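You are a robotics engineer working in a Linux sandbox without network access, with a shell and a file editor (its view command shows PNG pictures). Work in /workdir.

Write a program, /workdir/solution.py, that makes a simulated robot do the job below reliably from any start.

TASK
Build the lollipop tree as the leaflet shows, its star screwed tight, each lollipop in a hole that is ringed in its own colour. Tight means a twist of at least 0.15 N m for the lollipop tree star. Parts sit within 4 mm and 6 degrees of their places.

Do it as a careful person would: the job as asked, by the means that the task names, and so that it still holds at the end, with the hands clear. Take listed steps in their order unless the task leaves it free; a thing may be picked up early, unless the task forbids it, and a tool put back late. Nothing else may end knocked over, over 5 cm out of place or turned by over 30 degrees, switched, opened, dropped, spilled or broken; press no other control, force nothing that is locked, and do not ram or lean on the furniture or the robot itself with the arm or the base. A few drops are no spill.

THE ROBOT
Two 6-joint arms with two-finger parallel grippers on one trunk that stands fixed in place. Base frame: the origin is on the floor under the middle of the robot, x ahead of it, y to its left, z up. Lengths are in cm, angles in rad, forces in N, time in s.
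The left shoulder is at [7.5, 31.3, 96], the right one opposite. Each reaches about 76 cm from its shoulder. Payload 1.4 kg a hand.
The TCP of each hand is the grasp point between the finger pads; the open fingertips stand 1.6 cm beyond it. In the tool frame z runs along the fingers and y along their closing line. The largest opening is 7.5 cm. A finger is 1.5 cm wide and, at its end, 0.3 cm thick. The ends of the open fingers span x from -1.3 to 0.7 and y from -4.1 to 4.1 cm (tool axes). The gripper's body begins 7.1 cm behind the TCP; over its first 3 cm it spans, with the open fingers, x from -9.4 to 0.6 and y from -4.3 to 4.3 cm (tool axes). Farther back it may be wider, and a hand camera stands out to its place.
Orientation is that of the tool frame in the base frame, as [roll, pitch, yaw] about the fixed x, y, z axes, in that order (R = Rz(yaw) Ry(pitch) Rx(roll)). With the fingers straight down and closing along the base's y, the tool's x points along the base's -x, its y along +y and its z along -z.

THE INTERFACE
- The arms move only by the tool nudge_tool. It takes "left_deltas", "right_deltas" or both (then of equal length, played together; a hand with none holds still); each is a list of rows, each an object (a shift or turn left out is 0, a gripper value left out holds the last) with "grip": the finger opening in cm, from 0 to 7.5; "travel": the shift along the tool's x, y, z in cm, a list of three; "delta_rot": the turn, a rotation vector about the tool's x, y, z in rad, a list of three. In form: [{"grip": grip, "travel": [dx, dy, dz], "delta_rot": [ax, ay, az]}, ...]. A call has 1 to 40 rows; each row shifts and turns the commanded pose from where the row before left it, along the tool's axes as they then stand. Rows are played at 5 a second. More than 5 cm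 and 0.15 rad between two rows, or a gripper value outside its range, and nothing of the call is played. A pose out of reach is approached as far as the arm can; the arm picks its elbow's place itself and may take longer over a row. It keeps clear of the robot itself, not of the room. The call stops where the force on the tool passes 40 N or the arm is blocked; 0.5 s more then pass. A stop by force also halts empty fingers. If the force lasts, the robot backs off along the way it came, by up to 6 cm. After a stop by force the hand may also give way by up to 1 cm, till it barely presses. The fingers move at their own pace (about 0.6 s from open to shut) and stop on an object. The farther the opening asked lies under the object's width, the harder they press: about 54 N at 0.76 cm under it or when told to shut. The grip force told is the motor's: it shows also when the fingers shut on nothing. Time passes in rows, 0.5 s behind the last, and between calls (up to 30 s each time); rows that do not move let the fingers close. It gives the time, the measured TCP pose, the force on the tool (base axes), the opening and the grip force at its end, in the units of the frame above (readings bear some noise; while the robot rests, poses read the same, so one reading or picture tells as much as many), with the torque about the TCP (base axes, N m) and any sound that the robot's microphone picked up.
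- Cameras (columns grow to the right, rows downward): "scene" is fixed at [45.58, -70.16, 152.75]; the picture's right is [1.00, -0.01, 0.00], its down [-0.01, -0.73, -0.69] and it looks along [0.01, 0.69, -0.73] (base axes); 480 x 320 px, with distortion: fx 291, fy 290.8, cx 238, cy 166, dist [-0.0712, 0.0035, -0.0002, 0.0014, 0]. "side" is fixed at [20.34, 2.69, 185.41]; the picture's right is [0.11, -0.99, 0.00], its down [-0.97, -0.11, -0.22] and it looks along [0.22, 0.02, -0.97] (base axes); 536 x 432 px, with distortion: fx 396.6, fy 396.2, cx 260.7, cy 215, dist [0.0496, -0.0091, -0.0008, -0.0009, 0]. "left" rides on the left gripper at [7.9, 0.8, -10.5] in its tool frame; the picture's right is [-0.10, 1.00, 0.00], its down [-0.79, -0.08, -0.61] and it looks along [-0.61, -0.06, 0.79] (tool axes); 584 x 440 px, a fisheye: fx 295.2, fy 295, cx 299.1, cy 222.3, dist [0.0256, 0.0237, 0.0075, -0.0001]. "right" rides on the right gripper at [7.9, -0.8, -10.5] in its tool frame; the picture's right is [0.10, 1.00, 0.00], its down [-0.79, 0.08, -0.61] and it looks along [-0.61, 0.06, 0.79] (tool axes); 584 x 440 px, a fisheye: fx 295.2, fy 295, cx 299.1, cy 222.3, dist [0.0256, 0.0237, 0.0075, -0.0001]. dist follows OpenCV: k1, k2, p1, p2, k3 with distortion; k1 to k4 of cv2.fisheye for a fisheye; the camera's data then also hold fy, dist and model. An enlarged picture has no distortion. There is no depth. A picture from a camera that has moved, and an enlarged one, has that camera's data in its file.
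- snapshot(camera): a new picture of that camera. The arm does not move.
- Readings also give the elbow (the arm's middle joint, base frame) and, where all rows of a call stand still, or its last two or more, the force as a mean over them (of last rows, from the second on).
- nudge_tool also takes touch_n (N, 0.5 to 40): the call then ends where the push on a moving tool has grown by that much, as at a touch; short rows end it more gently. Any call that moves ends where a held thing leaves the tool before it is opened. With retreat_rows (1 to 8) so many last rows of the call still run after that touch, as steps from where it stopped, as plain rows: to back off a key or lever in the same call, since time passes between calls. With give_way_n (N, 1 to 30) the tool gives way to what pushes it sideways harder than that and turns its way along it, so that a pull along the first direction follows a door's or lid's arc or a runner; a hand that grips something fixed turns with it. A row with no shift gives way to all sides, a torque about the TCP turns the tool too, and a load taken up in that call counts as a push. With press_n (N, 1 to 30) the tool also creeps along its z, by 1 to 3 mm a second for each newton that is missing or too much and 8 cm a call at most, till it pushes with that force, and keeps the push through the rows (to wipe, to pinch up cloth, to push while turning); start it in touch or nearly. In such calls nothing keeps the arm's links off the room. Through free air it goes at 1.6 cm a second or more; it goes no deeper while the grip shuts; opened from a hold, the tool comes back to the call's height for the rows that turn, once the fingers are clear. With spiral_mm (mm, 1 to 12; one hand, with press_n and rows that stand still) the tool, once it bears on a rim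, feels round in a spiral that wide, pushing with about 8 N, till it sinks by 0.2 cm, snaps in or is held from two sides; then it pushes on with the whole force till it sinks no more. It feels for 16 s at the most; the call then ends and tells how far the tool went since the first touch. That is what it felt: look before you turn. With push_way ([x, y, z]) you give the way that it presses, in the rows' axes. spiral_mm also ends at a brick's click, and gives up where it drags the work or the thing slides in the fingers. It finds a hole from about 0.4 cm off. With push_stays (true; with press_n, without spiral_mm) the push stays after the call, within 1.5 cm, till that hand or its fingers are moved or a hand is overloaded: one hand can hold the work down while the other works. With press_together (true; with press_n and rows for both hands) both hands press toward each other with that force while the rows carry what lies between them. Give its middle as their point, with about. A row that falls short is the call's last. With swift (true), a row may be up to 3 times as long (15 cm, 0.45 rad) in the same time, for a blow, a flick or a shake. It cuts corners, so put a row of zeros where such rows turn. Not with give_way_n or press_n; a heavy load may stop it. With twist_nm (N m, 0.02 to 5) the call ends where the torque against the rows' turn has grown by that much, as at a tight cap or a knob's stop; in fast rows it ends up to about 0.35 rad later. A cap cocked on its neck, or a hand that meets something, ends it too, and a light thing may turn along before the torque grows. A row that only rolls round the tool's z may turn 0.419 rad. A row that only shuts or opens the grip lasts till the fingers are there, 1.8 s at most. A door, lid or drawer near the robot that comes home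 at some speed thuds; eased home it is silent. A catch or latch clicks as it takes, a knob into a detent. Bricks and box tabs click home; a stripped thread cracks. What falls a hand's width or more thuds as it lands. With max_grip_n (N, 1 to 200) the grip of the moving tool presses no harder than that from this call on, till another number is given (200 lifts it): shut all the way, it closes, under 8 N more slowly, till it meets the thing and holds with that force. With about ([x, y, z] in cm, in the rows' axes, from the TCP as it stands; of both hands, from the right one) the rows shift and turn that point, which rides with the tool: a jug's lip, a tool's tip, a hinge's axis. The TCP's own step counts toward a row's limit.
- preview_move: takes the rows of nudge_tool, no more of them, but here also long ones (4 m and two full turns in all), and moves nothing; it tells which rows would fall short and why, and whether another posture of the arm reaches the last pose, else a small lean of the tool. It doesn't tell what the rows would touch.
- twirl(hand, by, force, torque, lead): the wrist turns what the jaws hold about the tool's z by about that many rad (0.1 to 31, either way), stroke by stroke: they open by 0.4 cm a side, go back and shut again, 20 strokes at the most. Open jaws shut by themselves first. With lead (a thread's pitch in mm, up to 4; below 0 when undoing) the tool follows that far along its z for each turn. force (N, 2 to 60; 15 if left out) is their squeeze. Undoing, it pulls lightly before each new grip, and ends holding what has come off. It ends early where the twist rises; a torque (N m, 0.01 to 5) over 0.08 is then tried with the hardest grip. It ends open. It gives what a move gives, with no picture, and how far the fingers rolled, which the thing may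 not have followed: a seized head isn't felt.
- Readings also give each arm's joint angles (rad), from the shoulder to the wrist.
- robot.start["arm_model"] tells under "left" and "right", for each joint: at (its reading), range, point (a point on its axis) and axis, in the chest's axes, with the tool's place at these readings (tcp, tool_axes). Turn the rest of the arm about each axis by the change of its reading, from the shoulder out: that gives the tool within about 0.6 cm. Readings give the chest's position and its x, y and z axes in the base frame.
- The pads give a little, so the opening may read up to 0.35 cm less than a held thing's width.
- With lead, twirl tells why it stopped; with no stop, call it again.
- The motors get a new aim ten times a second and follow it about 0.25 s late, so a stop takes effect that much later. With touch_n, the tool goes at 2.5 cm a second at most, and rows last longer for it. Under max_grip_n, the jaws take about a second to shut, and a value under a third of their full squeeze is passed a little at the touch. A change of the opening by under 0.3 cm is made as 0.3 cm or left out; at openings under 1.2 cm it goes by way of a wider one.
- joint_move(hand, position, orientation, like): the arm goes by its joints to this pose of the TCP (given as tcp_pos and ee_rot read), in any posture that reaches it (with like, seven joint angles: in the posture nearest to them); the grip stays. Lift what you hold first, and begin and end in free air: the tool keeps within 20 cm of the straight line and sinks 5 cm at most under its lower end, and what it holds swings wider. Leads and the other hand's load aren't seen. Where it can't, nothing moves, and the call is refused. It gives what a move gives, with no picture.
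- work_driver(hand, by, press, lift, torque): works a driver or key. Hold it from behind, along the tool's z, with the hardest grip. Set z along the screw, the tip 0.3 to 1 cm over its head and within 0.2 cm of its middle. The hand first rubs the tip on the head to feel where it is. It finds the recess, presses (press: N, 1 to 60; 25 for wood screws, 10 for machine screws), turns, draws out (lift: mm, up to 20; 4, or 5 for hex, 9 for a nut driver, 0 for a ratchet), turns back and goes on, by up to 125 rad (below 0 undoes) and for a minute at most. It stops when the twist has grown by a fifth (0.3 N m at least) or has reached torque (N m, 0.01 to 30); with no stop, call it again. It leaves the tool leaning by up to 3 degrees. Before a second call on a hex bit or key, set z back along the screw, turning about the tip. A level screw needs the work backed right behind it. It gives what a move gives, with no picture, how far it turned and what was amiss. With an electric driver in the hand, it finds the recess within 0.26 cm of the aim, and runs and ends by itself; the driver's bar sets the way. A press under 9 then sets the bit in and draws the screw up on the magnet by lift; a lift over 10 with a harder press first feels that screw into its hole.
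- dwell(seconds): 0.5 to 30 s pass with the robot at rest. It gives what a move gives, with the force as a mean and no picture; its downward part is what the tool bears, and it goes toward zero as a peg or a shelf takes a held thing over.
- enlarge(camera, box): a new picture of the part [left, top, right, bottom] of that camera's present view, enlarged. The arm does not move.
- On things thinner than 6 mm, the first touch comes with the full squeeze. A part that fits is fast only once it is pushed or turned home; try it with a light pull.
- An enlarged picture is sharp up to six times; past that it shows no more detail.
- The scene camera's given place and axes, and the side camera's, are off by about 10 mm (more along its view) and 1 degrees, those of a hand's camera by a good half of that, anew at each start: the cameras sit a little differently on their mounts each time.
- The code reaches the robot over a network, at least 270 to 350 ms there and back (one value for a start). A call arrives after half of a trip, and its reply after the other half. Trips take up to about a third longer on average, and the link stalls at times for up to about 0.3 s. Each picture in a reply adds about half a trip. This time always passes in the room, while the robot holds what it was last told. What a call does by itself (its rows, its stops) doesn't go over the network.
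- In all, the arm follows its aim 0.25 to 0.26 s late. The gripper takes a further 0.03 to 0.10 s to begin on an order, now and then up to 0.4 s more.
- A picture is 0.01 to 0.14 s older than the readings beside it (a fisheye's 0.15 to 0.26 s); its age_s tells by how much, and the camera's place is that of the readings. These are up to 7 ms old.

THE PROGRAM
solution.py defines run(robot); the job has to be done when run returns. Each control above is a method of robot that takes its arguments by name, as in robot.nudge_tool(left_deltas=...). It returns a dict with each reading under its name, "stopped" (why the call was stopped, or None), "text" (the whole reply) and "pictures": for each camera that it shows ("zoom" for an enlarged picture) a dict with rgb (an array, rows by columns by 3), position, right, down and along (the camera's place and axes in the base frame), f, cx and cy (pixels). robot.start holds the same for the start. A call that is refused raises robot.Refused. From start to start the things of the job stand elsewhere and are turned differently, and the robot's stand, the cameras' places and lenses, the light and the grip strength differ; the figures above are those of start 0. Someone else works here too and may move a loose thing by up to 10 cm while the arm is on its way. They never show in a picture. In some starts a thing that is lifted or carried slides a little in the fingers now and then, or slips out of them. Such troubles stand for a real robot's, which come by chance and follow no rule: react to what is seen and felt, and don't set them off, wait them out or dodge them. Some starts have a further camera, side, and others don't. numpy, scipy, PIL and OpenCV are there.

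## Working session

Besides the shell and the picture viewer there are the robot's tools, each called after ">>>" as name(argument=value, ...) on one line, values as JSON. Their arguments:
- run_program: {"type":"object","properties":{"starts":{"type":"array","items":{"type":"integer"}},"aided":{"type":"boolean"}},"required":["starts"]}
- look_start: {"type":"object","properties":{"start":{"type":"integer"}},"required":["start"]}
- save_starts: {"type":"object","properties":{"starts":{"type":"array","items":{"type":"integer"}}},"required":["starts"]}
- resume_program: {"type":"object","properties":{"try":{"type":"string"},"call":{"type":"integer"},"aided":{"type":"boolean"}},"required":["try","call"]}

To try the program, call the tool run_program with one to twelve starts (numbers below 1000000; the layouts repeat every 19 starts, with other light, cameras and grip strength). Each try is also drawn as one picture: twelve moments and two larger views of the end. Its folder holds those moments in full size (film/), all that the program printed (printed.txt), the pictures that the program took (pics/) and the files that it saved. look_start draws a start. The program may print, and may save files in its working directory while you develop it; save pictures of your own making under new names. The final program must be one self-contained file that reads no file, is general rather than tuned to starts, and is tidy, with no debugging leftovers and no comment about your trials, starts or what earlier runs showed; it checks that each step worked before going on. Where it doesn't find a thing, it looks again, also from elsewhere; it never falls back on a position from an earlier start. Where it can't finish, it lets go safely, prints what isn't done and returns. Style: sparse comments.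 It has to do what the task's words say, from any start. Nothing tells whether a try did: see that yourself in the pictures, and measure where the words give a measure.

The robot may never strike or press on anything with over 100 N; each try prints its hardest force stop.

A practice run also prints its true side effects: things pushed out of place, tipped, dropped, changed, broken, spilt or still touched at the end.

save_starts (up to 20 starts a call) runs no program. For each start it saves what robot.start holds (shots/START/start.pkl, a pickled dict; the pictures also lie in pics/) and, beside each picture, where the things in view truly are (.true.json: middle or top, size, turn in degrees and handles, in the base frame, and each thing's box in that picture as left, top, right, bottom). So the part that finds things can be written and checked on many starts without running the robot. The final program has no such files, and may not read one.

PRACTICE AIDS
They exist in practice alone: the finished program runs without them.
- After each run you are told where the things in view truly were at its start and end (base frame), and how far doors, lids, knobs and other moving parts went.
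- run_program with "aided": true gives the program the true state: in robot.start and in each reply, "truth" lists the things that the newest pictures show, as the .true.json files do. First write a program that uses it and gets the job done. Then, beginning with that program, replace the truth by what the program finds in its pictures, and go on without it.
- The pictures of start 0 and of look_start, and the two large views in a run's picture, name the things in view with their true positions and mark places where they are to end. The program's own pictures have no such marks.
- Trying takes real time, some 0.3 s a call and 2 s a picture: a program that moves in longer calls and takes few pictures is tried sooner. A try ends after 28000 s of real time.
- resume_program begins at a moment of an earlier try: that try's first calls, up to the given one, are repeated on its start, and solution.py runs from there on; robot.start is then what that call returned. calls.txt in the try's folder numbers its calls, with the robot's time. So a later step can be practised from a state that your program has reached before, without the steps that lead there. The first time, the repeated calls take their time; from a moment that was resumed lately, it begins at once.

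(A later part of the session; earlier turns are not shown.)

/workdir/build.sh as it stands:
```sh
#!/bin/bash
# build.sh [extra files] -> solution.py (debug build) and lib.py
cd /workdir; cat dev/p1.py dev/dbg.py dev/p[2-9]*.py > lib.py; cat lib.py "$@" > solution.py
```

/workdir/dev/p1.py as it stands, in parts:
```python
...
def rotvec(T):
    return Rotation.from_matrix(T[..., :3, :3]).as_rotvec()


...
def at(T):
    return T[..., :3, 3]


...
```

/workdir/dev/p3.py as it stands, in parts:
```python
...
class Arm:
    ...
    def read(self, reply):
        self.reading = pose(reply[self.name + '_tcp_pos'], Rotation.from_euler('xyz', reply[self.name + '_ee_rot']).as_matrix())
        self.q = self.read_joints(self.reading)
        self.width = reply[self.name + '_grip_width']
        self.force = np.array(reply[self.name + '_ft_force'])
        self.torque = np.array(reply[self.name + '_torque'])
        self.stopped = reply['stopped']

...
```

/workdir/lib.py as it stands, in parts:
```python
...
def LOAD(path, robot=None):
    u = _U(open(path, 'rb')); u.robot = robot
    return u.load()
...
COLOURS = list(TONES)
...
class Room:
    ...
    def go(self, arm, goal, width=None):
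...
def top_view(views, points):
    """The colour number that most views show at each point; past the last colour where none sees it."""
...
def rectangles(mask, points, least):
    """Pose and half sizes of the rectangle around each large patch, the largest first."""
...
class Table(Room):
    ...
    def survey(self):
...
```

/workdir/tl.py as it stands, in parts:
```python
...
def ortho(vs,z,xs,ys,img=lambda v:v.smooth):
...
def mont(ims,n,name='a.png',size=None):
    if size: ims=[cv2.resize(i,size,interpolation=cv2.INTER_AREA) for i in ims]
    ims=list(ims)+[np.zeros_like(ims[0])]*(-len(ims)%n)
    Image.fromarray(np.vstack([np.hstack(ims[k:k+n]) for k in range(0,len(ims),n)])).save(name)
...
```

```bash
cd /workdir && cat dev/p3.py dev/p4.py dev/p5.py dev/e3.py tl.py t.py
```

```text
# ---------------------------------------------------------------- arms

class Arm:
    def __init__(self, robot, name):
        self.robot, self.name = robot, name
        start = robot.start
        model = start['arm_model'][name]
        self.shoulder = np.array([*model['point'][0][:2], model['point'][1][2]]) + start['chest position']
        self.side = np.sign(self.shoulder[1])
        self.rest = np.array([0.35 * self.side, -0.45, 1.95, 1.2, 0, 0])
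        self.error = np.zeros(15)
        self.white = np.full(3, 190.0)
        self.read(start)
        self.aim = self.q
        self.mount = inv(self.reading) @ camera_pose(start['pictures'][name])
        self.lens = View(self, start['pictures'][name])
        self.load, self.hold = None, None

    def read(self, reply):
        self.reading = pose(reply[self.name + '_tcp_pos'], Rotation.from_euler('xyz', reply[self.name + '_ee_rot']).as_matrix())
        self.q = self.read_joints(self.reading)
        self.width = reply[self.name + '_grip_width']
        self.force = np.array(reply[self.name + '_ft_force'])
        self.torque = np.array(reply[self.name + '_torque'])
        self.stopped = reply['stopped']

    def read_joints(self, T):
        return solve(pose(-self.shoulder) @ T)

    def links(self, q):
        root = pose(self.shoulder + self.error[12:])
        return [root @ link for link in links(q + self.error[:6])]

    def fk(self, q):
        return self.links(q)[-1]

    def ik(self, T):
        return solve(pose(-self.shoulder - self.error[12:]) @ T) - self.error[:6]

    @property
    def T(self):
        return self.fk(self.q)

    @property
    def eye(self):
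        return self.mount @ twist(self.error[6:12])

    def gripper(self, width):
        return np.vstack([hand(width), [*carry(self.eye, [-1.3 * Z])[0], 2.4]])

    def body(self, q, width=None, load=None):
        """Spheres that fill the arm from the elbow on, and whether the camera keeps clear of the arm itself."""
        upper, fore, wrist, yoke, tool = self.links(q)
        limb = np.concatenate([spheres(fore, beads((0, 0, 2), FORE, 5.5, 4.5, 6)), spheres(wrist, beads((0, 0, 0), (4, 0, 0), 4.5, 4, 2))], -2)
        gripper = spheres(tool, self.gripper(self.width if width is None else width))
        own = np.concatenate([limb, spheres(upper, beads((0, 0, 0), UPPER * Z, 6, 5, 5))], -2)
        clear = (norm(own[..., :3] - gripper[..., -1:, :3]) - own[..., 3]).min(-1) > 3
        parts = [limb, spheres(yoke, beads((-5, 0, 0), (-7.5, 0, 0), 4, 4, 2)), gripper]
        return np.concatenate(parts + ([] if load is None else [spheres(tool, load)]), -2), clear

    def rows(self, start, end, pace):
        """Joint angles and rows that lead the commanded pose straight through joint space."""
        fine = np.linspace(start, end, 25)
        T = links(fine)[-1]
        step = inv(T[:-1]) @ T[1:]
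        cost = np.max([norm(at(step)) / 4.5, norm(rotvec(step)) / 0.135, np.abs(np.diff(fine, axis=0)).max(1) / 0.2], 0)
        cost = np.r_[0, np.cumsum(cost + 1e-9)] / pace
        share = np.interp(np.linspace(0, cost[-1], int(cost[-1]) + 2), cost, np.linspace(0, 1, 25))
        q = start + share[:, None] * (end - start)
        T = links(q)[-1]
        return [(a, {'travel': at(s).tolist(), 'delta_rot': rotvec(s).tolist()}) for a, s in zip(q[1:], inv(T[:-1]) @ T[1:])]

    def play(self, path, pace=1.0, width=None, **options):
        """Follows a path of joint angles at a pace for each leg; False if the robot stopped on the way."""
        steps = [s for a, b, p in zip([self.aim, *path], path, np.broadcast_to(pace, len(path))) for s in self.rows(a, b, p)]
        if width is not None:
            steps[0][1]['grip'] = float(width)
        for k in range(0, len(steps), 40):
            self.read(self.robot.nudge_tool(**{self.name + '_deltas': [row for _, row in steps[k:k + 40]]}, **options))
            self.aim = self.q if self.stopped else steps[k:k + 40][-1][0]
            if self.stopped:
                LOG('   stop', self.name, self.stopped[:110], at(self.T), self.force)  #D
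                return False
        return True

    def grip(self, width, force=200):
        self.read(self.robot.nudge_tool(**{self.name + '_deltas': [{'grip': float(width)}]}, max_grip_n=force))
        return self.width

    def snapshot(self):
        return View(self, self.robot.snapshot(camera=self.name)['pictures'][self.name])

    def zoom(self, points, margin=1.0):
        """An enlarged picture that holds the points with a margin around them."""
        c = carry(inv(self.T @ self.eye), np.reshape(points, (-1, 3)))
        px = self.lens.pixel(c)
        size = np.array(self.lens.rgb.shape[1::-1])
        half = np.clip(np.ptp(px, axis=0).max() / 2 + margin * self.lens.f[0] / norm(c).min(), 45, size[1] / 2 - 1)
        middle = np.clip((px.min(0) + px.max(0)) / 2, half, size - half)
        box = np.r_[middle - half, middle + half].astype(int).tolist()
        return View(self, self.robot.enlarge(camera=self.name, box=box)['pictures']['zoom'])


# ---------------------------------------------------------------- obstacles and paths

FAR = 3.0


class Solid:
    """A box or an upright cylinder with half sizes, grown by pad."""

    def __init__(self, T, half, pad=0.0, cylinder=False):
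        self.T, self.half, self.pad, self.cylinder = T, np.array(half, float), pad, cylinder

    def moved(self, T):
        return Solid(T @ self.T, self.half, self.pad, self.cylinder)

    def distance(self, points):
        local = np.abs((points - at(self.T)) @ self.T[:3, :3])
        out = np.stack([norm(local[..., :2]), local[..., 2]], -1) - self.half[1:] if self.cylinder else local - self.half
        return norm(np.maximum(out, 0)) + np.minimum(out.max(-1), 0) - self.pad


def block(low, high):
    return Solid(pose(np.add(low, high) / 2), np.subtract(high, low) / 2)


def drum(radius, z0, z1):
    return Solid(pose((z0 + z1) / 2 * Z), (radius, radius, (z1 - z0) / 2), cylinder=True)


def post(z0, z1):
    return block((-SQUARE / 2, -SQUARE / 2, z0), (SQUARE / 2, SQUARE / 2, z1))


SOLIDS = {
    'lollipop': [Solid(pose(), (0, 0, 0), BALL), drum(STICK, -TIP, 0)],
    'trunk': [drum(1.5, 0, BODY), post(-PEG, SHAFT), drum(0.3, SHAFT, ROD)],
    'tier': [drum(6, 0, DISC), drum(1.65, 0, HUB)],
    'bead': [drum(1.4, 0, BEAD)],
    'star': [drum(1.4, 0, 1.5), drum(2.25, -0.56, 0.56).moved(pose(3.26 * Z) @ turn(X, PI / 2))],
}
FILLING = {
    'lollipop': np.vstack([[0, 0, 0, BALL], beads((0, 0, -1.6), (0, 0, 0.25 - TIP), 0.35, 0.25, 11)]),
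    'trunk': np.vstack([beads((0, 0, 1.2), (0, 0, BODY - 1.2), 1.6, 1.6, 6), beads((0, 0, -0.8), (0, 0, SHAFT - 0.8), 0.85, 0.85, 11),
                        beads((0, 0, SHAFT), (0, 0, ROD - 0.3), 0.35, 0.35, 6)]),
    'tier': np.vstack([np.c_[np.r_[circle(24, 5.1, 0.93), circle(12, 3.3, 0.93)], np.full(36, 1.0)], [0, 0, 1.5, 1.65]]),
    'bead': np.c_[tube(0.7, 0.7, BEAD - 0.7, 6), np.full(12, 0.75)],
    'star': np.vstack([np.c_[circle(6, 0.7, 0.75), np.full(6, 0.75)], [[0, 0, 3.26, 1.1]],
                       [[1.7 * np.sin(a), 0, 3.26 + 1.7 * np.cos(a), 0.65] for a in np.arange(5) * 2 * PI / 5]]),
}


def solids_of(thing, T=None):
    return [s.moved(thing.T if T is None else T) for s in SOLIDS[thing.kind]]


def gaps(balls, solids, others=None):
    """For each sphere, the gap to the nearest solid or other sphere, up to FAR."""
    flat = np.nan_to_num(balls.reshape(-1, 4))
    gap = np.full(len(flat), FAR)
    low, high = (flat[:, :3] - flat[:, 3:] - FAR).T.copy(), (flat[:, :3] + flat[:, 3:] + FAR).T.copy()
    lowest, highest = low.min(1, initial=np.inf), high.max(1, initial=-np.inf)

    def near(a, b):
        if (a > highest).any() or (b < lowest).any():
            return []
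        k = np.flatnonzero((low[2] < b[2]) & (low[1] < b[1]) & (high[1] > a[1]))
        return k[(low[0, k] < b[0]) & (high[0, k] > a[0]) & (high[2, k] > a[2])]

    for solid in solids:
        extent = np.abs(solid.T[:3, :3]) @ solid.half + solid.pad
        k = near(at(solid.T) - extent, at(solid.T) + extent)
        if len(k):
            gap[k] = np.minimum(gap[k], solid.distance(flat[k, :3]) - flat[k, 3])
    for group in [] if others is None else np.array_split(others, len(others) // 12 + 1):
        k = near((group[:, :3] - group[:, 3:]).min(0), (group[:, :3] + group[:, 3:]).max(0))
        if len(k):
            gap[k] = np.minimum(gap[k], (cdist(flat[k, :3], group[:, :3]) - group[:, 3]).min(1) - flat[k, 3])
    return gap.reshape(balls.shape[:-1])


class Room:
    """The two arms among the things and fixtures that are known."""

    def __init__(self, robot):
        self.arms = [Arm(robot, 'left'), Arm(robot, 'right')]
        self.random = np.random.default_rng(0)
        level = self.arms[0].shoulder[2]
        self.stand = [block((-30, -46, level - 16), (18.5, 46, level - 6)), block((-12, -7, level - 6), (6, 7, level + 90))]
        self.fixtures, self.things = [], []

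    def other(self, arm):
        return self.arms[arm is self.arms[0]]

    def solids(self, skip=()):
        return self.stand + self.fixtures + [s for t in self.things if not t.holder and t not in skip for s in solids_of(t)]

    def carried(self, arm):
        return spheres(inv(arm.hold), FILLING[arm.load.kind]) if arm.load else None

    def clearance(self, arm, q, width=None, skip=(), load='as held', alone=False):
        """The smallest gap around the arm at joint angles q; negative where they can't be taken."""
        q = np.asarray(q)
        gap = np.full(q.shape[:-1], -9.0)
        valid = leeway(q) > 0
        body, clear = arm.body(q[valid].reshape(-1, 6), width, self.carried(arm) if isinstance(load, str) else load)
        other = self.other(arm)
        others = None if alone else other.body(other.q, load=None if other.load in skip else self.carried(other))[0]
        gap[valid] = np.where(clear, gaps(body, self.solids(skip), others).min(-1), -1)
        return gap

    def route(self, arm, goal, width=None, margin=1.5):
        """Joint angles that lead to the goal with room to spare, or None."""
        width = max(arm.width, width or 0)
        ends = np.array([arm.q, goal])
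        tight = self.clearance(arm, ends, width) - 0.15
        marks = lambda q: carry(arm.fk(q), [[0, 0, 1], [9, 0, -11], [-9, 0, -7]])

        def free(a, b):
            a, b = np.broadcast_arrays(np.atleast_2d(a), np.atleast_2d(b))
            good = np.ones(len(a), bool)
            count = int(np.abs(b - a).max() / 0.035) + 3
            for offset in range(3):
                if good.any():
                    q = a[good] + (b - a)[good] * np.linspace(0, 1, count)[offset::3, None, None]
                    away = norm(marks(q)[..., None, :, :] - marks(ends)).max(-1)
                    good[good] = (self.clearance(arm, q, width) > np.minimum((tight + 0.15 * away).min(-1), margin)).all(0)
            return good

        if free(*ends)[0]:
            return [goal]
        length = lambda a, b: np.abs(b - a).max(-1) + 0.3 * norm(b - a)
        for scatter in (0.2, 0.4, 0.8):
            via = ends[0] + self.random.random((150, 1)) * (goal - ends[0]) + self.random.normal(0, scatter, (150, 6)) * [0.6, 0.6, 0.6, 1, 1, 1.5]
            raised = [arm.ik(pose([dx, 0, dz]) @ arm.fk(q)) for q in ends for dx in (0, -6) for dz in (4, 9, 15)]
            via = np.vstack([via, *raised, arm.rest])
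            via = via[(self.clearance(arm, via, width) > margin) & (leeway(via) > 0.03)]
            via = via[np.argsort(length(ends[0], via) + length(via, goal))][:60]
            first, last = [], []
            for batch in np.array_split(via, len(via) // 10 + 1) if len(via) else []:
                a, b = free(ends[0], batch), free(batch, goal)
                if (a & b).any():
                    return [batch[a & b][0], goal]
                first, last = first + list(batch[a]), last + list(batch[b])
            if first and last:
                pairs = np.array(sorted(itertools.product(first, last), key=lambda p: length(ends[0], p[0]) + length(*p) + length(p[1], goal))[:30])
                good = free(pairs[:, 0], pairs[:, 1])
                if good.any():
                    return [*pairs[good][0], goal]
        return None

    def go(self, arm, goal, width=None):
        for attempt in range(3):
            path = self.route(arm, goal, width)
            if path is None and attempt == 0:
                self.park(self.other(arm), strict=False)
                continue
            if path is None:
                break
            ease = path[-1] + ([arm.q, *path][-2] - path[-1]) * min(0.5, 0.05 / (np.abs([arm.q, *path][-2] - path[-1]).max() + 1e-6))
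            if arm.play([*path[:-1], ease, path[-1]], [1.0] * len(path) + [0.35], width):
                off = norm(at(arm.T) - at(arm.fk(arm.aim)))
                LOG('   go', arm.name, len(path), at(arm.T), 'off', off) if off > 0.5 else 0  #D
                arm.aim = arm.aim + (arm.q - arm.aim) * (1 if off > 1.2 else 0.2)
                if off < 2.5:
                    return
        raise Trouble(f'the {arm.name} arm finds no way')

    def park(self, arm, strict=True):
        if np.abs(arm.q - arm.rest).max() > 0.1:
            path = self.route(arm, arm.rest)
            if not (path and arm.play(path)) and strict:
                raise Trouble(f'the {arm.name} arm cannot withdraw')

    def lookouts(self, arm, targets, near, far, count=1500, width=7.5):
        """Joint angles from which the arm's camera looks down at one of the targets."""
        rays = unit(np.c_[self.random.uniform(-0.7, 1.3, count), self.random.uniform(-1.2, 1.2, count), -np.ones(count)])
        eyes = np.atleast_2d(targets)[np.arange(count) % len(np.atleast_2d(targets))] - rays * self.random.uniform(near, far, (count, 1))
        q = arm.ik(frame(eyes, rays) @ turn(Z, self.random.uniform(-PI, PI, count)) @ turn(X, -0.33) @ inv(arm.eye))
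        q = q[leeway(q) > 0.06]
        return q[self.clearance(arm, q, width) > 1.6]

    def look(self, arm):
        view = arm.snapshot()
        other = self.other(arm)
        view.others = other.body(other.q)[0]
        return view


# ---------------------------------------------------------------- getting to know the table

BASE_HEIGHT, MAT_HEIGHT = 2.3, 0.9


def top_view(views, points):
    """The colour number that most views show at each point; past the last colour where none sees it."""
    votes = np.zeros((len(COLOURS) + 1,) + points.shape[:-1], np.float32)
    for view in views:
        px = np.rint(view.project(points))
        weight = view.sample(unhidden(view), px) * np.maximum(-unit(points - at(view.T))[..., 2] - 0.4, 0)
        votes[(view.sample(colours(view), px).astype(int), *np.indices(points.shape[:-1]))] += weight
    votes[-1] = 0.01
    return ndimage.uniform_filter(votes, (1, 3, 3)).argmax(0)


def rectangles(mask, points, least):
    """Pose and half sizes of the rectangle around each large patch, the largest first."""
    labels, count = ndimage.label(mask)
    area = norm(points[1, 0] - points[0, 0]) ** 2 * np.bincount(labels.ravel())[1:]
    for k in np.argsort(-area)[:(area >= least).sum()]:
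        middle, size, degrees = cv2.minAreaRect(points[labels == k + 1][:, :2].astype(np.float32))
        yaw = wrap(np.radians(degrees), PI / 2)
        size = size if abs(wrap(np.radians(degrees) - yaw, PI)) < 0.1 else size[::-1]
        yield pose([*middle, points[0, 0, 2]]) @ turn(Z, yaw), np.array(size) / 2


class Table(Room):
    """Finds the base, the fixtures around it and the loose parts."""

    def survey(self):
        self.views = []
        level = self.arms[0].shoulder[2]
        self.fixtures = [block((18, -90, 0), (120, 90, level - 3.5))]
        for arm in self.arms:
            self.go(arm, arm.rest, 7.5)
        self.base = self.search_base(level - 19)
        x, y, z = at(self.base)
        self.fixtures = [block((18, -90, 0), (120, 90, z + 15.5)), block((x + 13, -90, 0), (120, 90, 170))]
        for arm in self.arms:
            self.circle_base(arm, 9)
            self.park(arm)
        self.base, self.ring_colours = calibrate(self.arms, self.views)
        self.mat = self.base[2, 3] - BASE_HEIGHT
        self.table = self.mat - MAT_HEIGHT
        for arm in self.arms:
            xs, ys = grid(np.arange(21, 74, 4), y + arm.side * np.arange(8, 60, 4))
            self.cover(arm, np.c_[xs, ys, np.full(len(xs), self.mat + 2)], 8)
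            self.park(arm)
        SAVE('survey', (self, getattr(self.arms[0].robot, 'start').get('truth')))  #D

    def search_base(self, level):
        for x, y in (45, 0), (45, 12), (45, -12), (56, 0), (34, 0), (45, 25), (45, -25):
            for arm in self.arms:
                q = self.lookouts(arm, [x, y, level], 34, 40)
                if len(q):
                    self.go(arm, q[np.argmax(-axis(arm.fk(q) @ arm.eye)[:, 2] - 0.2 * np.abs(q - arm.q).max(1))])
                    view = self.look(arm)
                    spot = spot_base(view)
                    if spot:
                        self.views.append(view)
                        return spot[0]
                self.park(arm)
        raise Trouble('the base is not in sight')

    def circle_base(self, arm, count):
        """Takes pictures of the base in postures that differ as much as they can."""
        self.park(self.other(arm))
        q = self.lookouts(arm, at(self.base), 24, 40, 5000)
        rings = carry(inv(arm.fk(q) @ arm.eye), carry(self.base, BASE_HOLES))
        q = q[(arm.lens.sample(unhidden(arm.lens), arm.lens.pixel(rings)) > 0.5).sum(1) >= 9]
        traits, chosen = q * [2, 1, 1, 1, 1, 0.6], [0]
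        while len(chosen) < min(count + 4, len(q)):
            chosen.append(np.argmax(norm(traits[:, None] - traits[chosen]).min(1)))
        todo, spare, good = list(q[chosen[:count]]), list(q[chosen[count:]]), 0
        while todo:
            self.go(arm, todo.pop(np.argmin(np.abs(np.array(todo) - arm.q).max(1))))
            self.views.append(self.look(arm))
            if spot_base(self.views[-1]):
                good += 1
            elif spare:
                todo.append(spare.pop(0))
        if good < 5:
            raise Trouble(f'the {arm.name} camera cannot make out the base')

    def cover(self, arm, points, count, known=None):
        """Takes pictures that show the points from directions in which they have not been seen."""
        known = self.views if known is None else known

        def worth(E):
            c = carry(inv(E), points)
            rays = unit(points - at(E)[..., None, :])
            shown = arm.lens.sample(unhidden(arm.lens), arm.lens.pixel(c)) * (c[..., 2] > 0.55 * norm(c))
            return shown * np.clip((50 - norm(c)) / 20, 0, 1) * np.clip(-2.5 * rays[..., 2] - 1, 0, 1), rays

        q = self.lookouts(arm, self.random.permutation(points), 22, 36, 2500)[:400]
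        gain, rays = worth(arm.fk(q) @ arm.eye)
        taken, counted = [], 0
        for _ in range(count if len(q) else 0):
            for view in (known + taken)[counted:]:
                had, ways = worth(view.T)
                gain = gain * (1 - had * (0.4 + 0.6 * np.exp(-(angle(rays, ways) / 0.4) ** 2)))
            counted = len(known + taken)
            self.go(arm, q[np.argmax(gain.sum(1) / (4 + np.abs(q - arm.q).max(1)))], 7.5)
            taken.append(self.look(arm))
        known += taken
        return taken
def run(robot):
    t=Table(Spy(robot));t.survey()
import os,glob,sys;os.environ['OFF']='1';exec(open('lib.py').read())
from PIL import Image
BX={0:48,1:43,2:53,3:48,4:48,5:43,6:38,7:48,8:38,9:43,10:38,11:43,13:48,14:48,15:48,16:43,17:43,18:43}
def nominal(s): s%=19;return np.array([BX[s],{2:-3}.get(s,7 if s in(1,3,5,6,7,14,17,18) else 2),77.2])
def tdir(x):
    t,y=np.radians([x['tilt'],x['yaw']]);return np.array([np.sin(t)*np.cos(y),np.sin(t)*np.sin(y),np.cos(t)])
SETS=[0,1,2,5,9,10,11,14,17]
def ortho(vs,z,xs,ys,img=lambda v:v.smooth):
    P=np.stack([*np.meshgrid(xs,ys,indexing='ij'),np.full((len(xs),len(ys)),z)],-1)
    L=[]
    for a in {v.arm for v in vs}:
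        own=[v for v in vs if v.arm is a]
        free=ndimage.binary_erosion(np.max([v.rgb.mean(-1) for v in own],0)>.5*a.white.mean(),iterations=3).astype(np.float32)
        for v in own:
            px=v.project(P);o=v.sample(img(v),px);o[(v.sample(free,px)<.99)|(v.ray(px)[...,2]>-.5)]=np.nan;L.append(o)
    return np.array(L)
def draw(v,pieces,T,im=None,reach=.1,s=1):
    if im is None: im=cv2.resize(v.rgb,None,fx=s,fy=s)
    p,n,px,w=edges(v,pieces,T,reach)
    for a,b in zip(v.project(carry(T,p)),w):
        cv2.circle(im,tuple(int(round((c+.5)*s-.5)) for c in a),1,(0,255,0) if b>.25 else (255,0,0),-1)
    return im
def mont(ims,n,name='a.png',size=None):
    if size: ims=[cv2.resize(i,size,interpolation=cv2.INTER_AREA) for i in ims]
    ims=list(ims)+[np.zeros_like(ims[0])]*(-len(ims)%n)
    Image.fromarray(np.vstack([np.hstack(ims[k:k+n]) for k in range(0,len(ims),n)])).save(name)
def tri(vs,pxs):
    D=[v.ray(np.array(p,float)) for v,p in zip(vs,pxs)];M=[np.eye(3)-np.outer(d,d) for d in D]
    return np.linalg.solve(sum(M),sum(m@at(v.T) for m,v in zip(M,vs)))
def getset(s):
    A,V,tr,T=LOAD(f'cal/cal{s}.pkl');vs=[v for t,v in V if t!='tips']
    for v in vs:v.place()
    return A,vs,tr,T,T@pose(-nominal(s)-[.7,0,0])
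def check(things,tr,W):
    tr=list(tr)
    for t in things:
        if t is None: print('  MISSING');continue
        T=inv(W)@t.T;c=at(T)+axis(T)*{'lollipop':-3.1,'trunk':6.4,'tier':1.55,'bead':1.3,'star':2.7}[t.kind]
        m=[x for x in tr if t.name.split()[0] in x['name'] and norm(c-x['centre'])<4]
        e=c-m[0]['centre'] if m else None;tl=np.degrees(angle(axis(T),Z))
        if m: tr.remove(m[0])
        if e is None or norm(e)>.8 or abs(tl-m[0]['tilt'])>8 or getattr(t,'quality',1)<.35: print('  ',t.name,c,'err',e,'tilt',round(tl),m and m[0]['tilt'],'q',round(getattr(t,'quality',1),2),getattr(t,'n',''))
    print('  unmatched',[(x['name'],x['centre']) for x in tr])
exec(open('tl.py').read())
import pickle
# dry run with a kinematic stand-in; pictures come from the nearest recorded view
A,V,tr,B=LOAD('cal/cal14.pkl');G=LOAD('runs/013_start14/G.pkl')[1]
g=G[25];print('yoke x in tool',(inv(g[3][4])@g[3][3])[:3,0])
class Fake:
    def __init__(s):
        s.start=pickle.load(open('shots/14/start.pkl','rb'));s.st=dict(s.start);s.n=0;s.rows=0
    def nudge_tool(s,**k):
        for h in('left','right'):
            T=pose(s.st[h+'_tcp_pos'],Rotation.from_euler('xyz',s.st[h+'_ee_rot']).as_matrix())
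            for r in k.get(h+'_deltas',[]):
                assert norm(r.get('travel',[0]))<5 and norm(r.get('delta_rot',[0]))<.15
                T=T@pose(r.get('travel',[0,0,0]))@turn(np.array(r.get('delta_rot',[0,0,0.])));s.rows+=1
            s.st[h+'_tcp_pos']=at(T);s.st[h+'_ee_rot']=Rotation.from_matrix(T[:3,:3]).as_euler('xyz')
        return s.st
f=Fake();t=Table(f)
def look(a):
    v=View(a,f.start['pictures'][a.name]);v.q=a.q;v.place();print(a.name,at(v.T),axis(v.T),f.rows,round(time.time()-t0,1));return v
t.look=look;spot_base=lambda v:(B,0);calibrate=lambda *a:(B,0);t0=time.time()
t.survey()
```

View /workdir/start0/pics/000_scene.png

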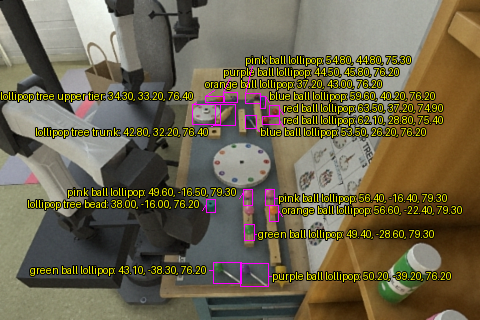

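View /workdir/start0/pics/000_side.png

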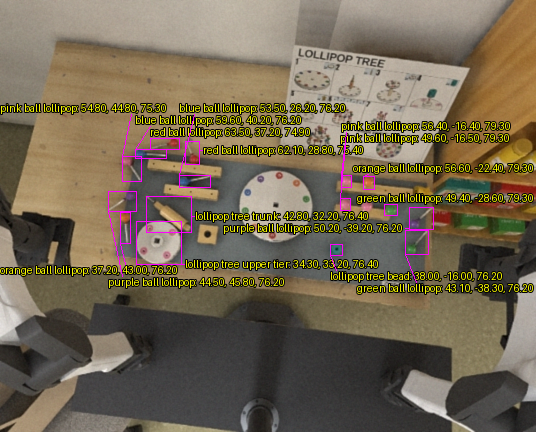

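```bash
cd /workdir && python - <<'E'
s=open('dev/p5.py').read()
s=s.replace("""            self.go(arm, q[np.argmax(gain.sum(1) / (4 + np.abs(q - arm.q).max(1)))], 7.5)
""","""            best = np.argmax(gain.sum(1) / (4 + np.abs(q - arm.q).max(1)))
            gain[best] = 0
            self.go(arm, q[best], 7.5)
""")
open('dev/p5.py','w').write(s)
E
./build.sh dev/e3.py && python t.py | tail -40
```

```text
yoke x in tool [ 0.33 -0.94  0.  ]
left [ 43.86  15.24 112.79] [ 0.16 -0.1  -0.98] 25 0.1
left [ 37.66  24.25 112.57] [ 0.37 -0.11 -0.92] 28 0.3
left [ 28.89  12.02 111.95] [ 0.58  0.19 -0.79] 32 0.3
left [ 21.07  -7.23 103.42] [ 0.77  0.52 -0.37] 40 0.3
left [ 19.23  16.91 103.38] [ 0.87 -0.3  -0.38] 49 0.3
left [ 24.9   30.96 101.73] [ 0.62 -0.72 -0.32] 55 0.4
left [ 31.18   0.25 111.96] [ 0.15  0.03 -0.99] 72 0.4
left [ 37.36  18.99 109.05] [ 0.4  -0.56 -0.73] 87 0.5
left [ 47.63  36.62 103.2 ] [-0.17 -0.9  -0.41] 96 0.5
left [ 37.87  21.11 110.72] [-0.07 -0.47 -0.88] 105 0.5
right [ 26.55  -8.59 104.77] [ 0.69  0.57 -0.45] 138 0.7
right [ 39.75 -14.75 106.58] [ 0.27  0.81 -0.52] 143 0.7
right [ 34.23  -8.4  111.31] [ 0.05  0.6  -0.8 ] 155 0.8
right [ 43.81 -21.24 104.49] [-0.12  0.89 -0.45] 161 0.8
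right [ 41.09   7.13 110.85] [-0.14  0.15 -0.98] 171 0.8
right [ 23.23   2.79 108.17] [ 0.81  0.22 -0.54] 191 0.8
right [ 16.91   8.84 102.93] [ 0.92 -0.1  -0.37] 196 0.9
right [ 36.14   6.88 113.86] [ 0.45 -0.23 -0.86] 205 0.9
right [ 36.03  -6.32 113.3 ] [ 0.48  0.11 -0.87] 209 0.9
left [ 42.04  43.91 108.23] [ 0.24  0.71 -0.66] 227 1.0
left [ 22.45  44.27 108.23] [ 0.67  0.32 -0.67] 238 1.0
left [ 51.35  25.08 109.39] [ 0.06  0.69 -0.72] 252 1.0
left [ 39.57  29.62 103.68] [-0.24  0.84 -0.49] 258 1.0
left [ 30.47  40.99 108.19] [ 0.09  0.62 -0.78] 263 1.1
left [ 40.04  49.68 105.21] [ 0.41 -0.73 -0.55] 287 1.1
left [  7.2   48.17 105.42] [ 0.42  0.25 -0.87] 317 1.3
left [ 8.64 67.82 97.6 ] [ 0.42 -0.32 -0.85] 328 1.3
right [ 38.27 -29.24 111.17] [ 0.36  0.14 -0.92] 369 1.9
right [ 15.94 -44.27 108.94] [ 0.24  0.54 -0.81] 376 1.9
right [ 38.04 -39.47 106.53] [ 0.75 -0.25 -0.61] 391 1.9
right [ 24.47 -22.44 106.09] [ 0.3  -0.76 -0.57] 398 1.9
right [ 45.12 -24.78 112.14] [-0.23 -0.38 -0.89] 409 2.0
right [ 39.14  -1.1  105.86] [ 0.58 -0.51 -0.64] 420 2.0
right [  6.18 -18.4  107.12] [ 0.71  0.34 -0.61] 432 2.0
right [ 30.55 -43.36 105.96] [-0.03  0.8  -0.6 ] 444 2.0
```

>>> run_program(starts=[0,14,17,10], aided=true)

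```text
start 0: the program ran to its end; ended at 168 s after 78 calls; force stops 0; side effects: none; picture: runs/014_start0/film.png
truly, at the start (base frame, cm): lollipop tree trunk middle [42.8, 32.2, 76.4], turned 150.0 degrees; lollipop tree upper tier middle [34.3, 33.2, 76.4], turned 86.0 degrees; lollipop tree bead middle [38.0, -16.0, 76.2], turned -90.0 degrees; red ball lollipop middle [63.5, 37.2, 74.9], turned -156.0 degrees; orange ball lollipop middle [56.6, -22.4, 79.3], turned -90.0 degrees; green ball lollipop middle [49.4, -28.6, 79.3], turned -90.0 degrees; blue ball lollipop middle [59.6, 40.2, 76.2], turned -177.0 degrees; purple ball lollipop middle [50.2, -39.2, 76.2], turned -132.0 degrees; red ball lollipop middle [62.1, 28.8, 75.4], turned -58.0 degrees; orange ball lollipop middle [37.2, 43.0, 76.2], turned 106.0 degrees; green ball lollipop middle [43.1, -38.3, 76.2], turned -127.0 degrees; blue ball lollipop middle [53.5, 26.2, 76.2], turned -160.0 degrees; purple ball lollipop middle [44.5, 45.8, 76.2], turned 45.0 degrees; pink ball lollipop middle [49.6, -16.5, 79.3], turned -90.0 degrees; pink ball lollipop middle [54.8, 44.8, 75.3], turned 132.0 degrees; pink ball lollipop middle [56.4, -16.4, 79.3], turned -90.0 degrees
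truly, at the end (base frame, cm): lollipop tree trunk middle [42.8, 32.2, 76.4], turned 150.0 degrees; lollipop tree upper tier middle [34.3, 33.2, 76.4], turned 86.0 degrees; lollipop tree bead middle [38.0, -16.0, 76.2], turned -90.0 degrees; red ball lollipop middle [63.5, 37.2, 74.9], turned -156.0 degrees; orange ball lollipop middle [56.6, -22.4, 79.3], turned -90.0 degrees; green ball lollipop middle [49.4, -28.6, 79.3], turned -90.0 degrees; blue ball lollipop middle [59.6, 40.2, 76.2], turned -177.0 degrees; purple ball lollipop middle [50.2, -39.2, 76.2], turned -132.0 degrees; red ball lollipop middle [62.1, 28.8, 75.4], turned -58.0 degrees; orange ball lollipop middle [37.2, 43.0, 76.2], turned 106.0 degrees; green ball lollipop middle [43.1, -38.3, 76.2], turned -127.0 degrees; blue ball lollipop middle [53.5, 26.2, 76.2], turned -160.0 degrees; purple ball lollipop middle [44.5, 45.8, 76.2], turned 45.0 degrees; pink ball lollipop middle [49.6, -16.5, 79.3], turned -90.0 degrees; pink ball lollipop middle [54.8, 44.8, 75.3], turned 132.0 degrees; pink ball lollipop middle [56.4, -16.4, 79.3], turned -90.0 degrees

start 14: the program ran to its end; ended at 167 s after 80 calls; force stops 0; side effects: none; picture: runs/014_start14/film.png
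truly, at the start (base frame, cm): lollipop tree trunk middle [39.4, 37.8, 76.4], turned -180.0 degrees; lollipop tree upper tier middle [32.4, 46.1, 76.4], turned 135.0 degrees; lollipop tree bead middle [38.0, -11.0, 76.2], turned -90.0 degrees; red ball lollipop middle [58.1, 55.1, 75.3], turned -111.0 degrees; orange ball lollipop middle [56.6, -17.4, 79.3], turned -90.0 degrees; green ball lollipop middle [49.4, -23.6, 79.3], turned -90.0 degrees; blue ball lollipop middle [64.7, 24.2, 75.3], turned 38.0 degrees; purple ball lollipop middle [48.3, -31.8, 76.2], turned 107.0 degrees; red ball lollipop middle [64.4, 31.0, 75.3], turned -7.0 degrees; orange ball lollipop middle [47.6, 39.0, 76.2], turned -55.0 degrees; green ball lollipop middle [56.4, -33.0, 76.2], turned 94.0 degrees; blue ball lollipop middle [51.7, 48.0, 76.2], turned -74.0 degrees; purple ball lollipop middle [53.6, 35.9, 76.2], turned -14.0 degrees; pink ball lollipop middle [49.6, -11.5, 79.3], turned -90.0 degrees; pink ball lollipop middle [33.2, 33.6, 76.2], turned -157.0 degrees; pink ball lollipop middle [56.4, -11.4, 79.3], turned -90.0 degrees
truly, at the end (base frame, cm): lollipop tree trunk middle [39.4, 37.8, 76.4], turned -180.0 degrees; lollipop tree upper tier middle [32.4, 46.1, 76.4], turned 135.0 degrees; lollipop tree bead middle [38.0, -11.0, 76.2], turned -90.0 degrees; red ball lollipop middle [58.1, 55.1, 75.3], turned -111.0 degrees; orange ball lollipop middle [56.6, -17.4, 79.3], turned -90.0 degrees; green ball lollipop middle [49.4, -23.6, 79.3], turned -90.0 degrees; blue ball lollipop middle [64.7, 24.2, 75.3], turned 38.0 degrees; purple ball lollipop middle [48.3, -31.8, 76.2], turned 107.0 degrees; red ball lollipop middle [64.4, 31.0, 75.3], turned -7.0 degrees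; orange ball lollipop middle [47.6, 39.0, 76.2], turned -55.0 degrees; green ball lollipop middle [56.4, -33.0, 76.2], turned 94.0 degrees; blue ball lollipop middle [51.7, 48.0, 76.2], turned -74.0 degrees; purple ball lollipop middle [53.6, 35.9, 76.2], turned -14.0 degrees; pink ball lollipop middle [49.6, -11.5, 79.3], turned -90.0 degrees; pink ball lollipop middle [33.2, 33.6, 76.2], turned -157.0 degrees; pink ball lollipop middle [56.4, -11.4, 79.3], turned -90.0 degrees

start 17: the program ran to its end; ended at 154 s after 76 calls; force stops 0; side effects: none; picture: runs/014_start17/film.png
truly, at the start (base frame, cm): lollipop tree trunk middle [33.0, 25.0, 83.0], turned -90.0 degrees; lollipop tree upper tier middle [30.2, 39.4, 76.4], turned -97.0 degrees; lollipop tree bead middle [33.0, -11.0, 76.2], turned -90.0 degrees; red ball lollipop middle [49.6, 43.8, 76.2], turned 177.0 degrees; orange ball lollipop middle [51.6, -17.4, 79.3], turned -90.0 degrees; green ball lollipop middle [59.3, -38.3, 72.5], turned -27.0 degrees; blue ball lollipop middle [37.5, 28.5, 76.2], turned 178.0 degrees; purple ball lollipop middle [44.1, -31.4, 76.2], turned 163.0 degrees; red ball lollipop middle [56.4, 34.2, 76.2], turned -169.0 degrees; orange ball lollipop middle [41.0, 43.4, 76.2], turned 109.0 degrees; green ball lollipop middle [51.6, -29.4, 79.3], turned -90.0 degrees; blue ball lollipop middle [47.4, 38.6, 76.2], turned -168.0 degrees; purple ball lollipop middle [48.2, 51.5, 75.3], turned 110.0 degrees; pink ball lollipop middle [44.6, -11.5, 79.3], turned -90.0 degrees; pink ball lollipop middle [40.1, 51.1, 75.3], turned 139.0 degrees; pink ball lollipop middle [51.4, -11.4, 79.3], turned -90.0 degrees
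truly, at the end (base frame, cm): lollipop tree trunk middle [33.0, 25.0, 83.0], turned -90.0 degrees; lollipop tree upper tier middle [30.2, 39.4, 76.4], turned -97.0 degrees; lollipop tree bead middle [33.0, -11.0, 76.2], turned -90.0 degrees; red ball lollipop middle [49.6, 43.8, 76.2], turned 177.0 degrees; orange ball lollipop middle [51.6, -17.4, 79.3], turned -90.0 degrees; green ball lollipop middle [59.3, -38.3, 72.5], turned -27.0 degrees; blue ball lollipop middle [37.5, 28.5, 76.2], turned 178.0 degrees; purple ball lollipop middle [44.1, -31.4, 76.2], turned 163.0 degrees; red ball lollipop middle [56.4, 34.2, 76.2], turned -169.0 degrees; orange ball lollipop middle [41.0, 43.4, 76.2], turned 109.0 degrees; green ball lollipop middle [51.6, -29.4, 79.3], turned -90.0 degrees; blue ball lollipop middle [47.4, 38.6, 76.2], turned -168.0 degrees; purple ball lollipop middle [48.2, 51.5, 75.3], turned 110.0 degrees; pink ball lollipop middle [44.6, -11.5, 79.3], turned -90.0 degrees; pink ball lollipop middle [40.1, 51.1, 75.3], turned 139.0 degrees; pink ball lollipop middle [51.4, -11.4, 79.3], turned -90.0 degrees

start 10: the program ran to its end; ended at 162 s after 76 calls; force stops 0; side effects: none; picture: runs/014_start10/film.png
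truly, at the start (base frame, cm): lollipop tree trunk middle [34.5, 22.3, 82.9], turned 46.0 degrees; lollipop tree upper tier middle [34.4, 45.5, 76.4], turned -146.0 degrees; lollipop tree bead middle [28.0, -16.0, 76.2], turned -90.0 degrees; red ball lollipop middle [46.1, 41.6, 76.2], turned -122.0 degrees; orange ball lollipop middle [46.6, -22.4, 79.3], turned -90.0 degrees; green ball lollipop middle [42.5, -39.9, 75.3], turned 31.0 degrees; blue ball lollipop middle [39.6, 20.6, 79.3], turned -90.0 degrees; purple ball lollipop middle [46.6, -28.4, 79.3], turned -90.0 degrees; red ball lollipop middle [49.9, 23.3, 76.2], turned 9.0 degrees; orange ball lollipop middle [25.5, 34.3, 76.2], turned -95.0 degrees; green ball lollipop middle [46.6, -34.4, 79.3], turned -90.0 degrees; blue ball lollipop middle [31.9, 32.8, 76.2], turned -49.0 degrees; purple ball lollipop middle [36.8, 33.3, 76.2], turned 175.0 degrees; pink ball lollipop middle [39.6, -16.5, 79.3], turned -90.0 degrees; pink ball lollipop middle [46.6, 32.6, 79.3], turned -90.0 degrees; pink ball lollipop middle [46.4, -16.4, 79.3], turned -90.0 degrees
truly, at the end (base frame, cm): lollipop tree trunk middle [34.5, 22.3, 82.9], turned 46.0 degrees; lollipop tree upper tier middle [34.4, 45.5, 76.4], turned -146.0 degrees; lollipop tree bead middle [28.0, -16.0, 76.2], turned -90.0 degrees; red ball lollipop middle [46.1, 41.6, 76.2], turned -122.0 degrees; orange ball lollipop middle [46.6, -22.4, 79.3], turned -90.0 degrees; green ball lollipop middle [42.5, -39.9, 75.3], turned 31.0 degrees; blue ball lollipop middle [39.6, 20.6, 79.3], turned -90.0 degrees; purple ball lollipop middle [46.6, -28.4, 79.3], turned -90.0 degrees; red ball lollipop middle [49.9, 23.3, 76.2], turned 9.0 degrees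; orange ball lollipop middle [25.5, 34.3, 76.2], turned -95.0 degrees; green ball lollipop middle [46.6, -34.4, 79.3], turned -90.0 degrees; blue ball lollipop middle [31.9, 32.8, 76.2], turned -49.0 degrees; purple ball lollipop middle [36.8, 33.3, 76.2], turned 175.0 degrees; pink ball lollipop middle [39.6, -16.5, 79.3], turned -90.0 degrees; pink ball lollipop middle [46.6, 32.6, 79.3], turned -90.0 degrees; pink ball lollipop middle [46.4, -16.4, 79.3], turned -90.0 degrees
```

```bash
cd /workdir && cat runs/014_start*/log.txt && cat > t.py <<'E'
exec(open('tl.py').read())
t,tr=LOAD('runs/014_start0/survey.pkl')
print(len(t.views))
mont([v.rgb for v in t.views[-16:]],4,size=(438,330))
E
python t.py
```

```text
44 calibration 19 0.55 [48.7   3.32 77.1   0.03]
42 calibration 19 0.39 [39.41  1.5  77.01 -0.02]
46 calibration 19 0.7 [47.09  8.53 77.56  0.03]
47    go left 1 [35.3  47.99 99.9 ] off 0.79
42 calibration 19 0.49 [43.68  6.71 77.14 -0.01]
36
```

View /workdir/a.png

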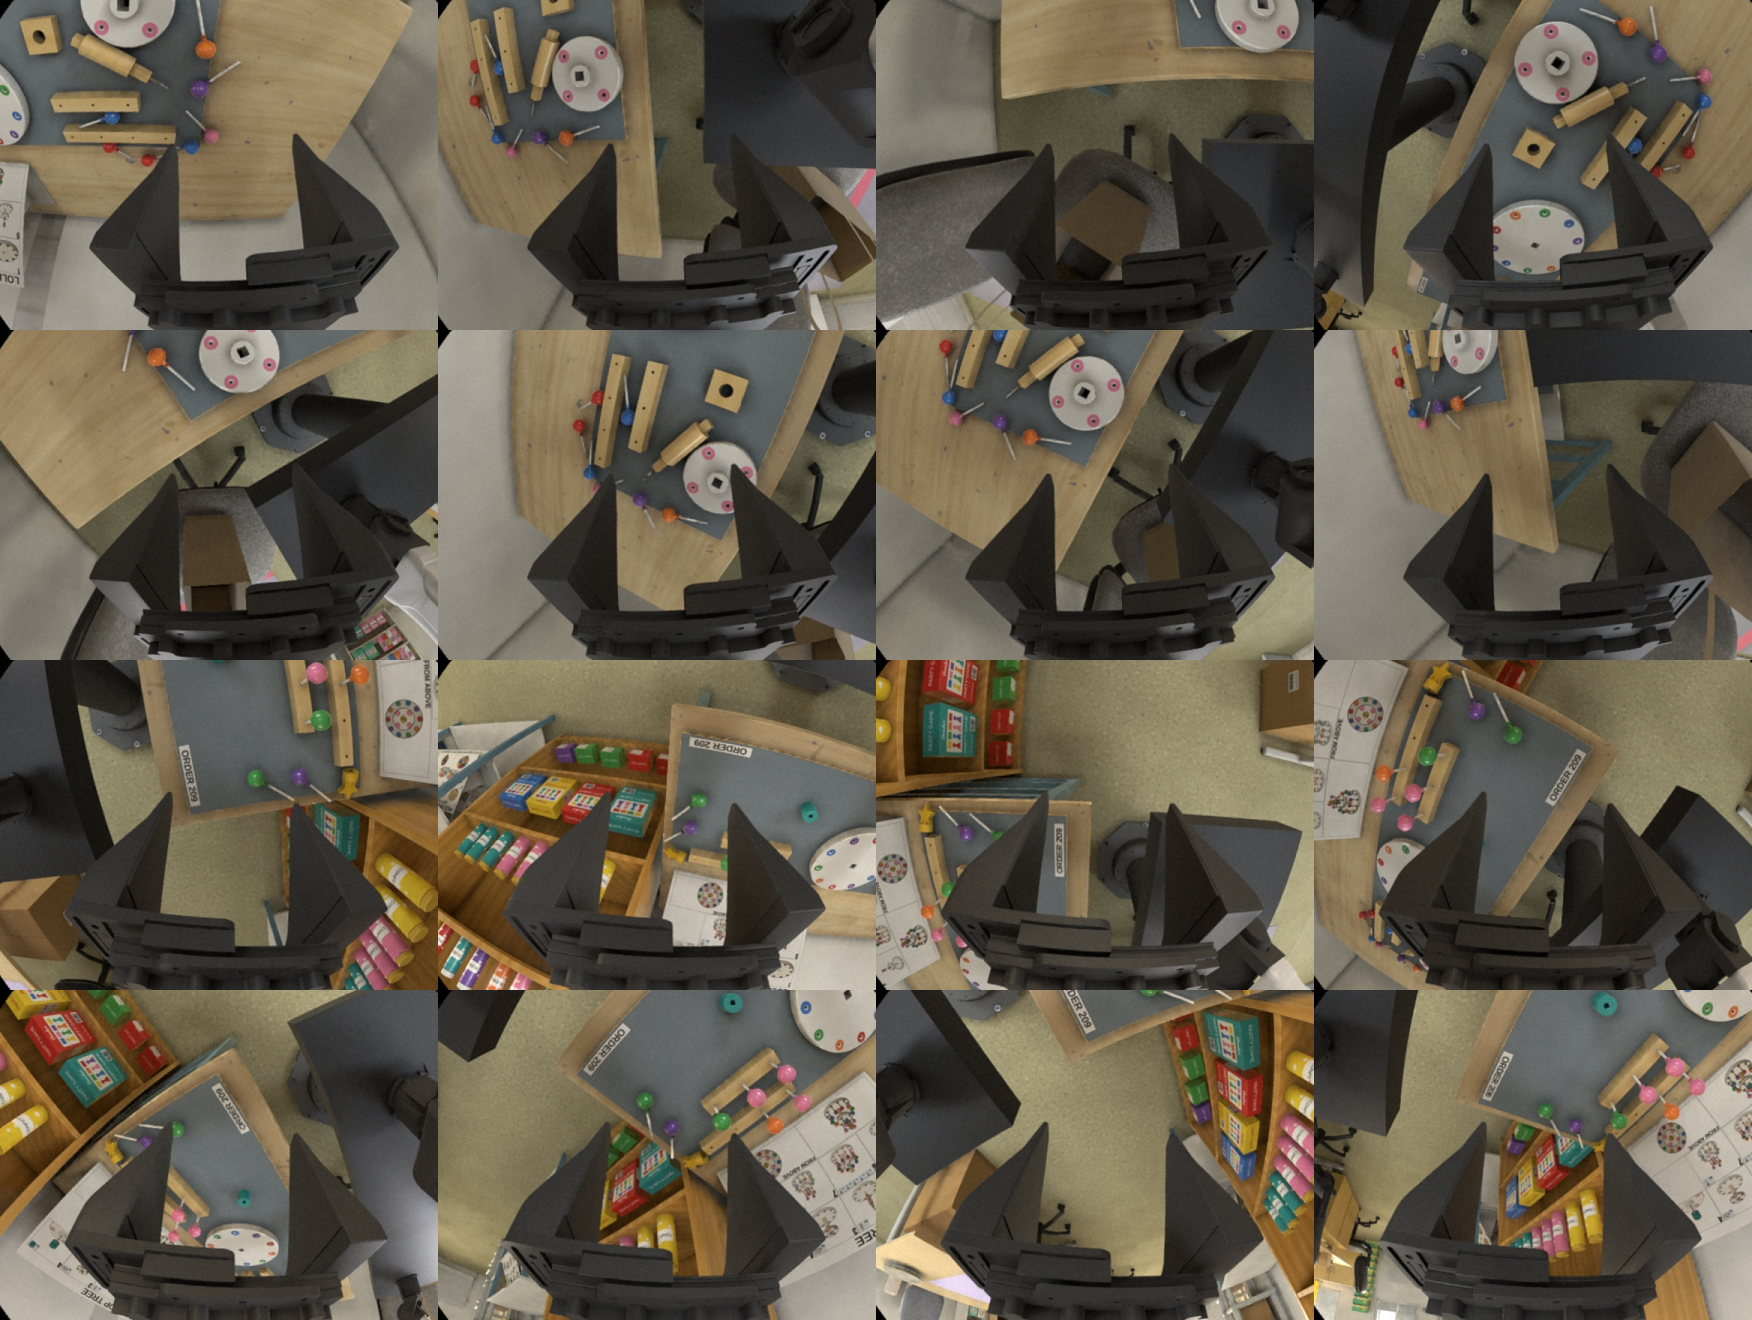

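```bash
cd /workdir && cat > t.py <<'E'
exec(open('tl.py').read())
PAL=np.array([(220,30,30),(255,140,0),(0,180,0),(30,60,255),(140,50,200),(255,150,200),(0,200,200),(255,255,0),(170,120,50),(220,190,140),(255,255,255),(90,110,130),(140,140,140),(30,30,30),(90,50,10),(0,0,0)],np.uint8)
ims=[]
for s in (0,10,14,17):
    t,tr=LOAD(f'runs/014_start{s}/survey.pkl');x,y,z=at(t.base)
    row=[]
    for lev in (t.mat,z):
        P=np.stack(np.meshgrid(np.arange(x-30,x+30,.25),np.arange(y-60,y+70,.25),[lev],indexing='ij'),-1)[:,:,0]
        t0=time.time();m=top_view(t.views,P)
        row.append(PAL[m][::-1,::-1])
        if lev==t.mat:
            for T,h in list(rectangles(m==COLOURS.index('mat'),P,300))[:2]: print(s,'mat',at(T)-at(t.base),rotvec(T)[2],h,time.time()-t0)
    o=np.nanmedian(ortho(t.views,z,np.arange(x-30,x+30,.25),np.arange(y-60,y+70,.25)),0)
    row.append(np.nan_to_num(o).astype(np.uint8)[::-1,::-1])
    ims+=row
mont(ims,3)
E
python t.py 2>&1 | grep -v Warn
```

```text
  o=np.nanmedian(ortho(t.views,z,np.arange(x-30,x+30,.25),np.arange(y-60,y+70,.25)),0)
0 mat [-3.75 -0.12 -2.3 ] 0.029511723912361454 [15.93 42.82] 5.452797889709473
10 mat [-3.54  0.13 -2.3 ] -0.012096210829194652 [15.73 43.03] 3.142944574356079
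14 mat [-3.76 -0.21 -2.3 ] 0.03394921815930052 [15.94 42.86] 3.371690511703491
17 mat [-3.66  0.09 -2.3 ] -0.007092131140935543 [15.88 43.08] 3.0971217155456543
```

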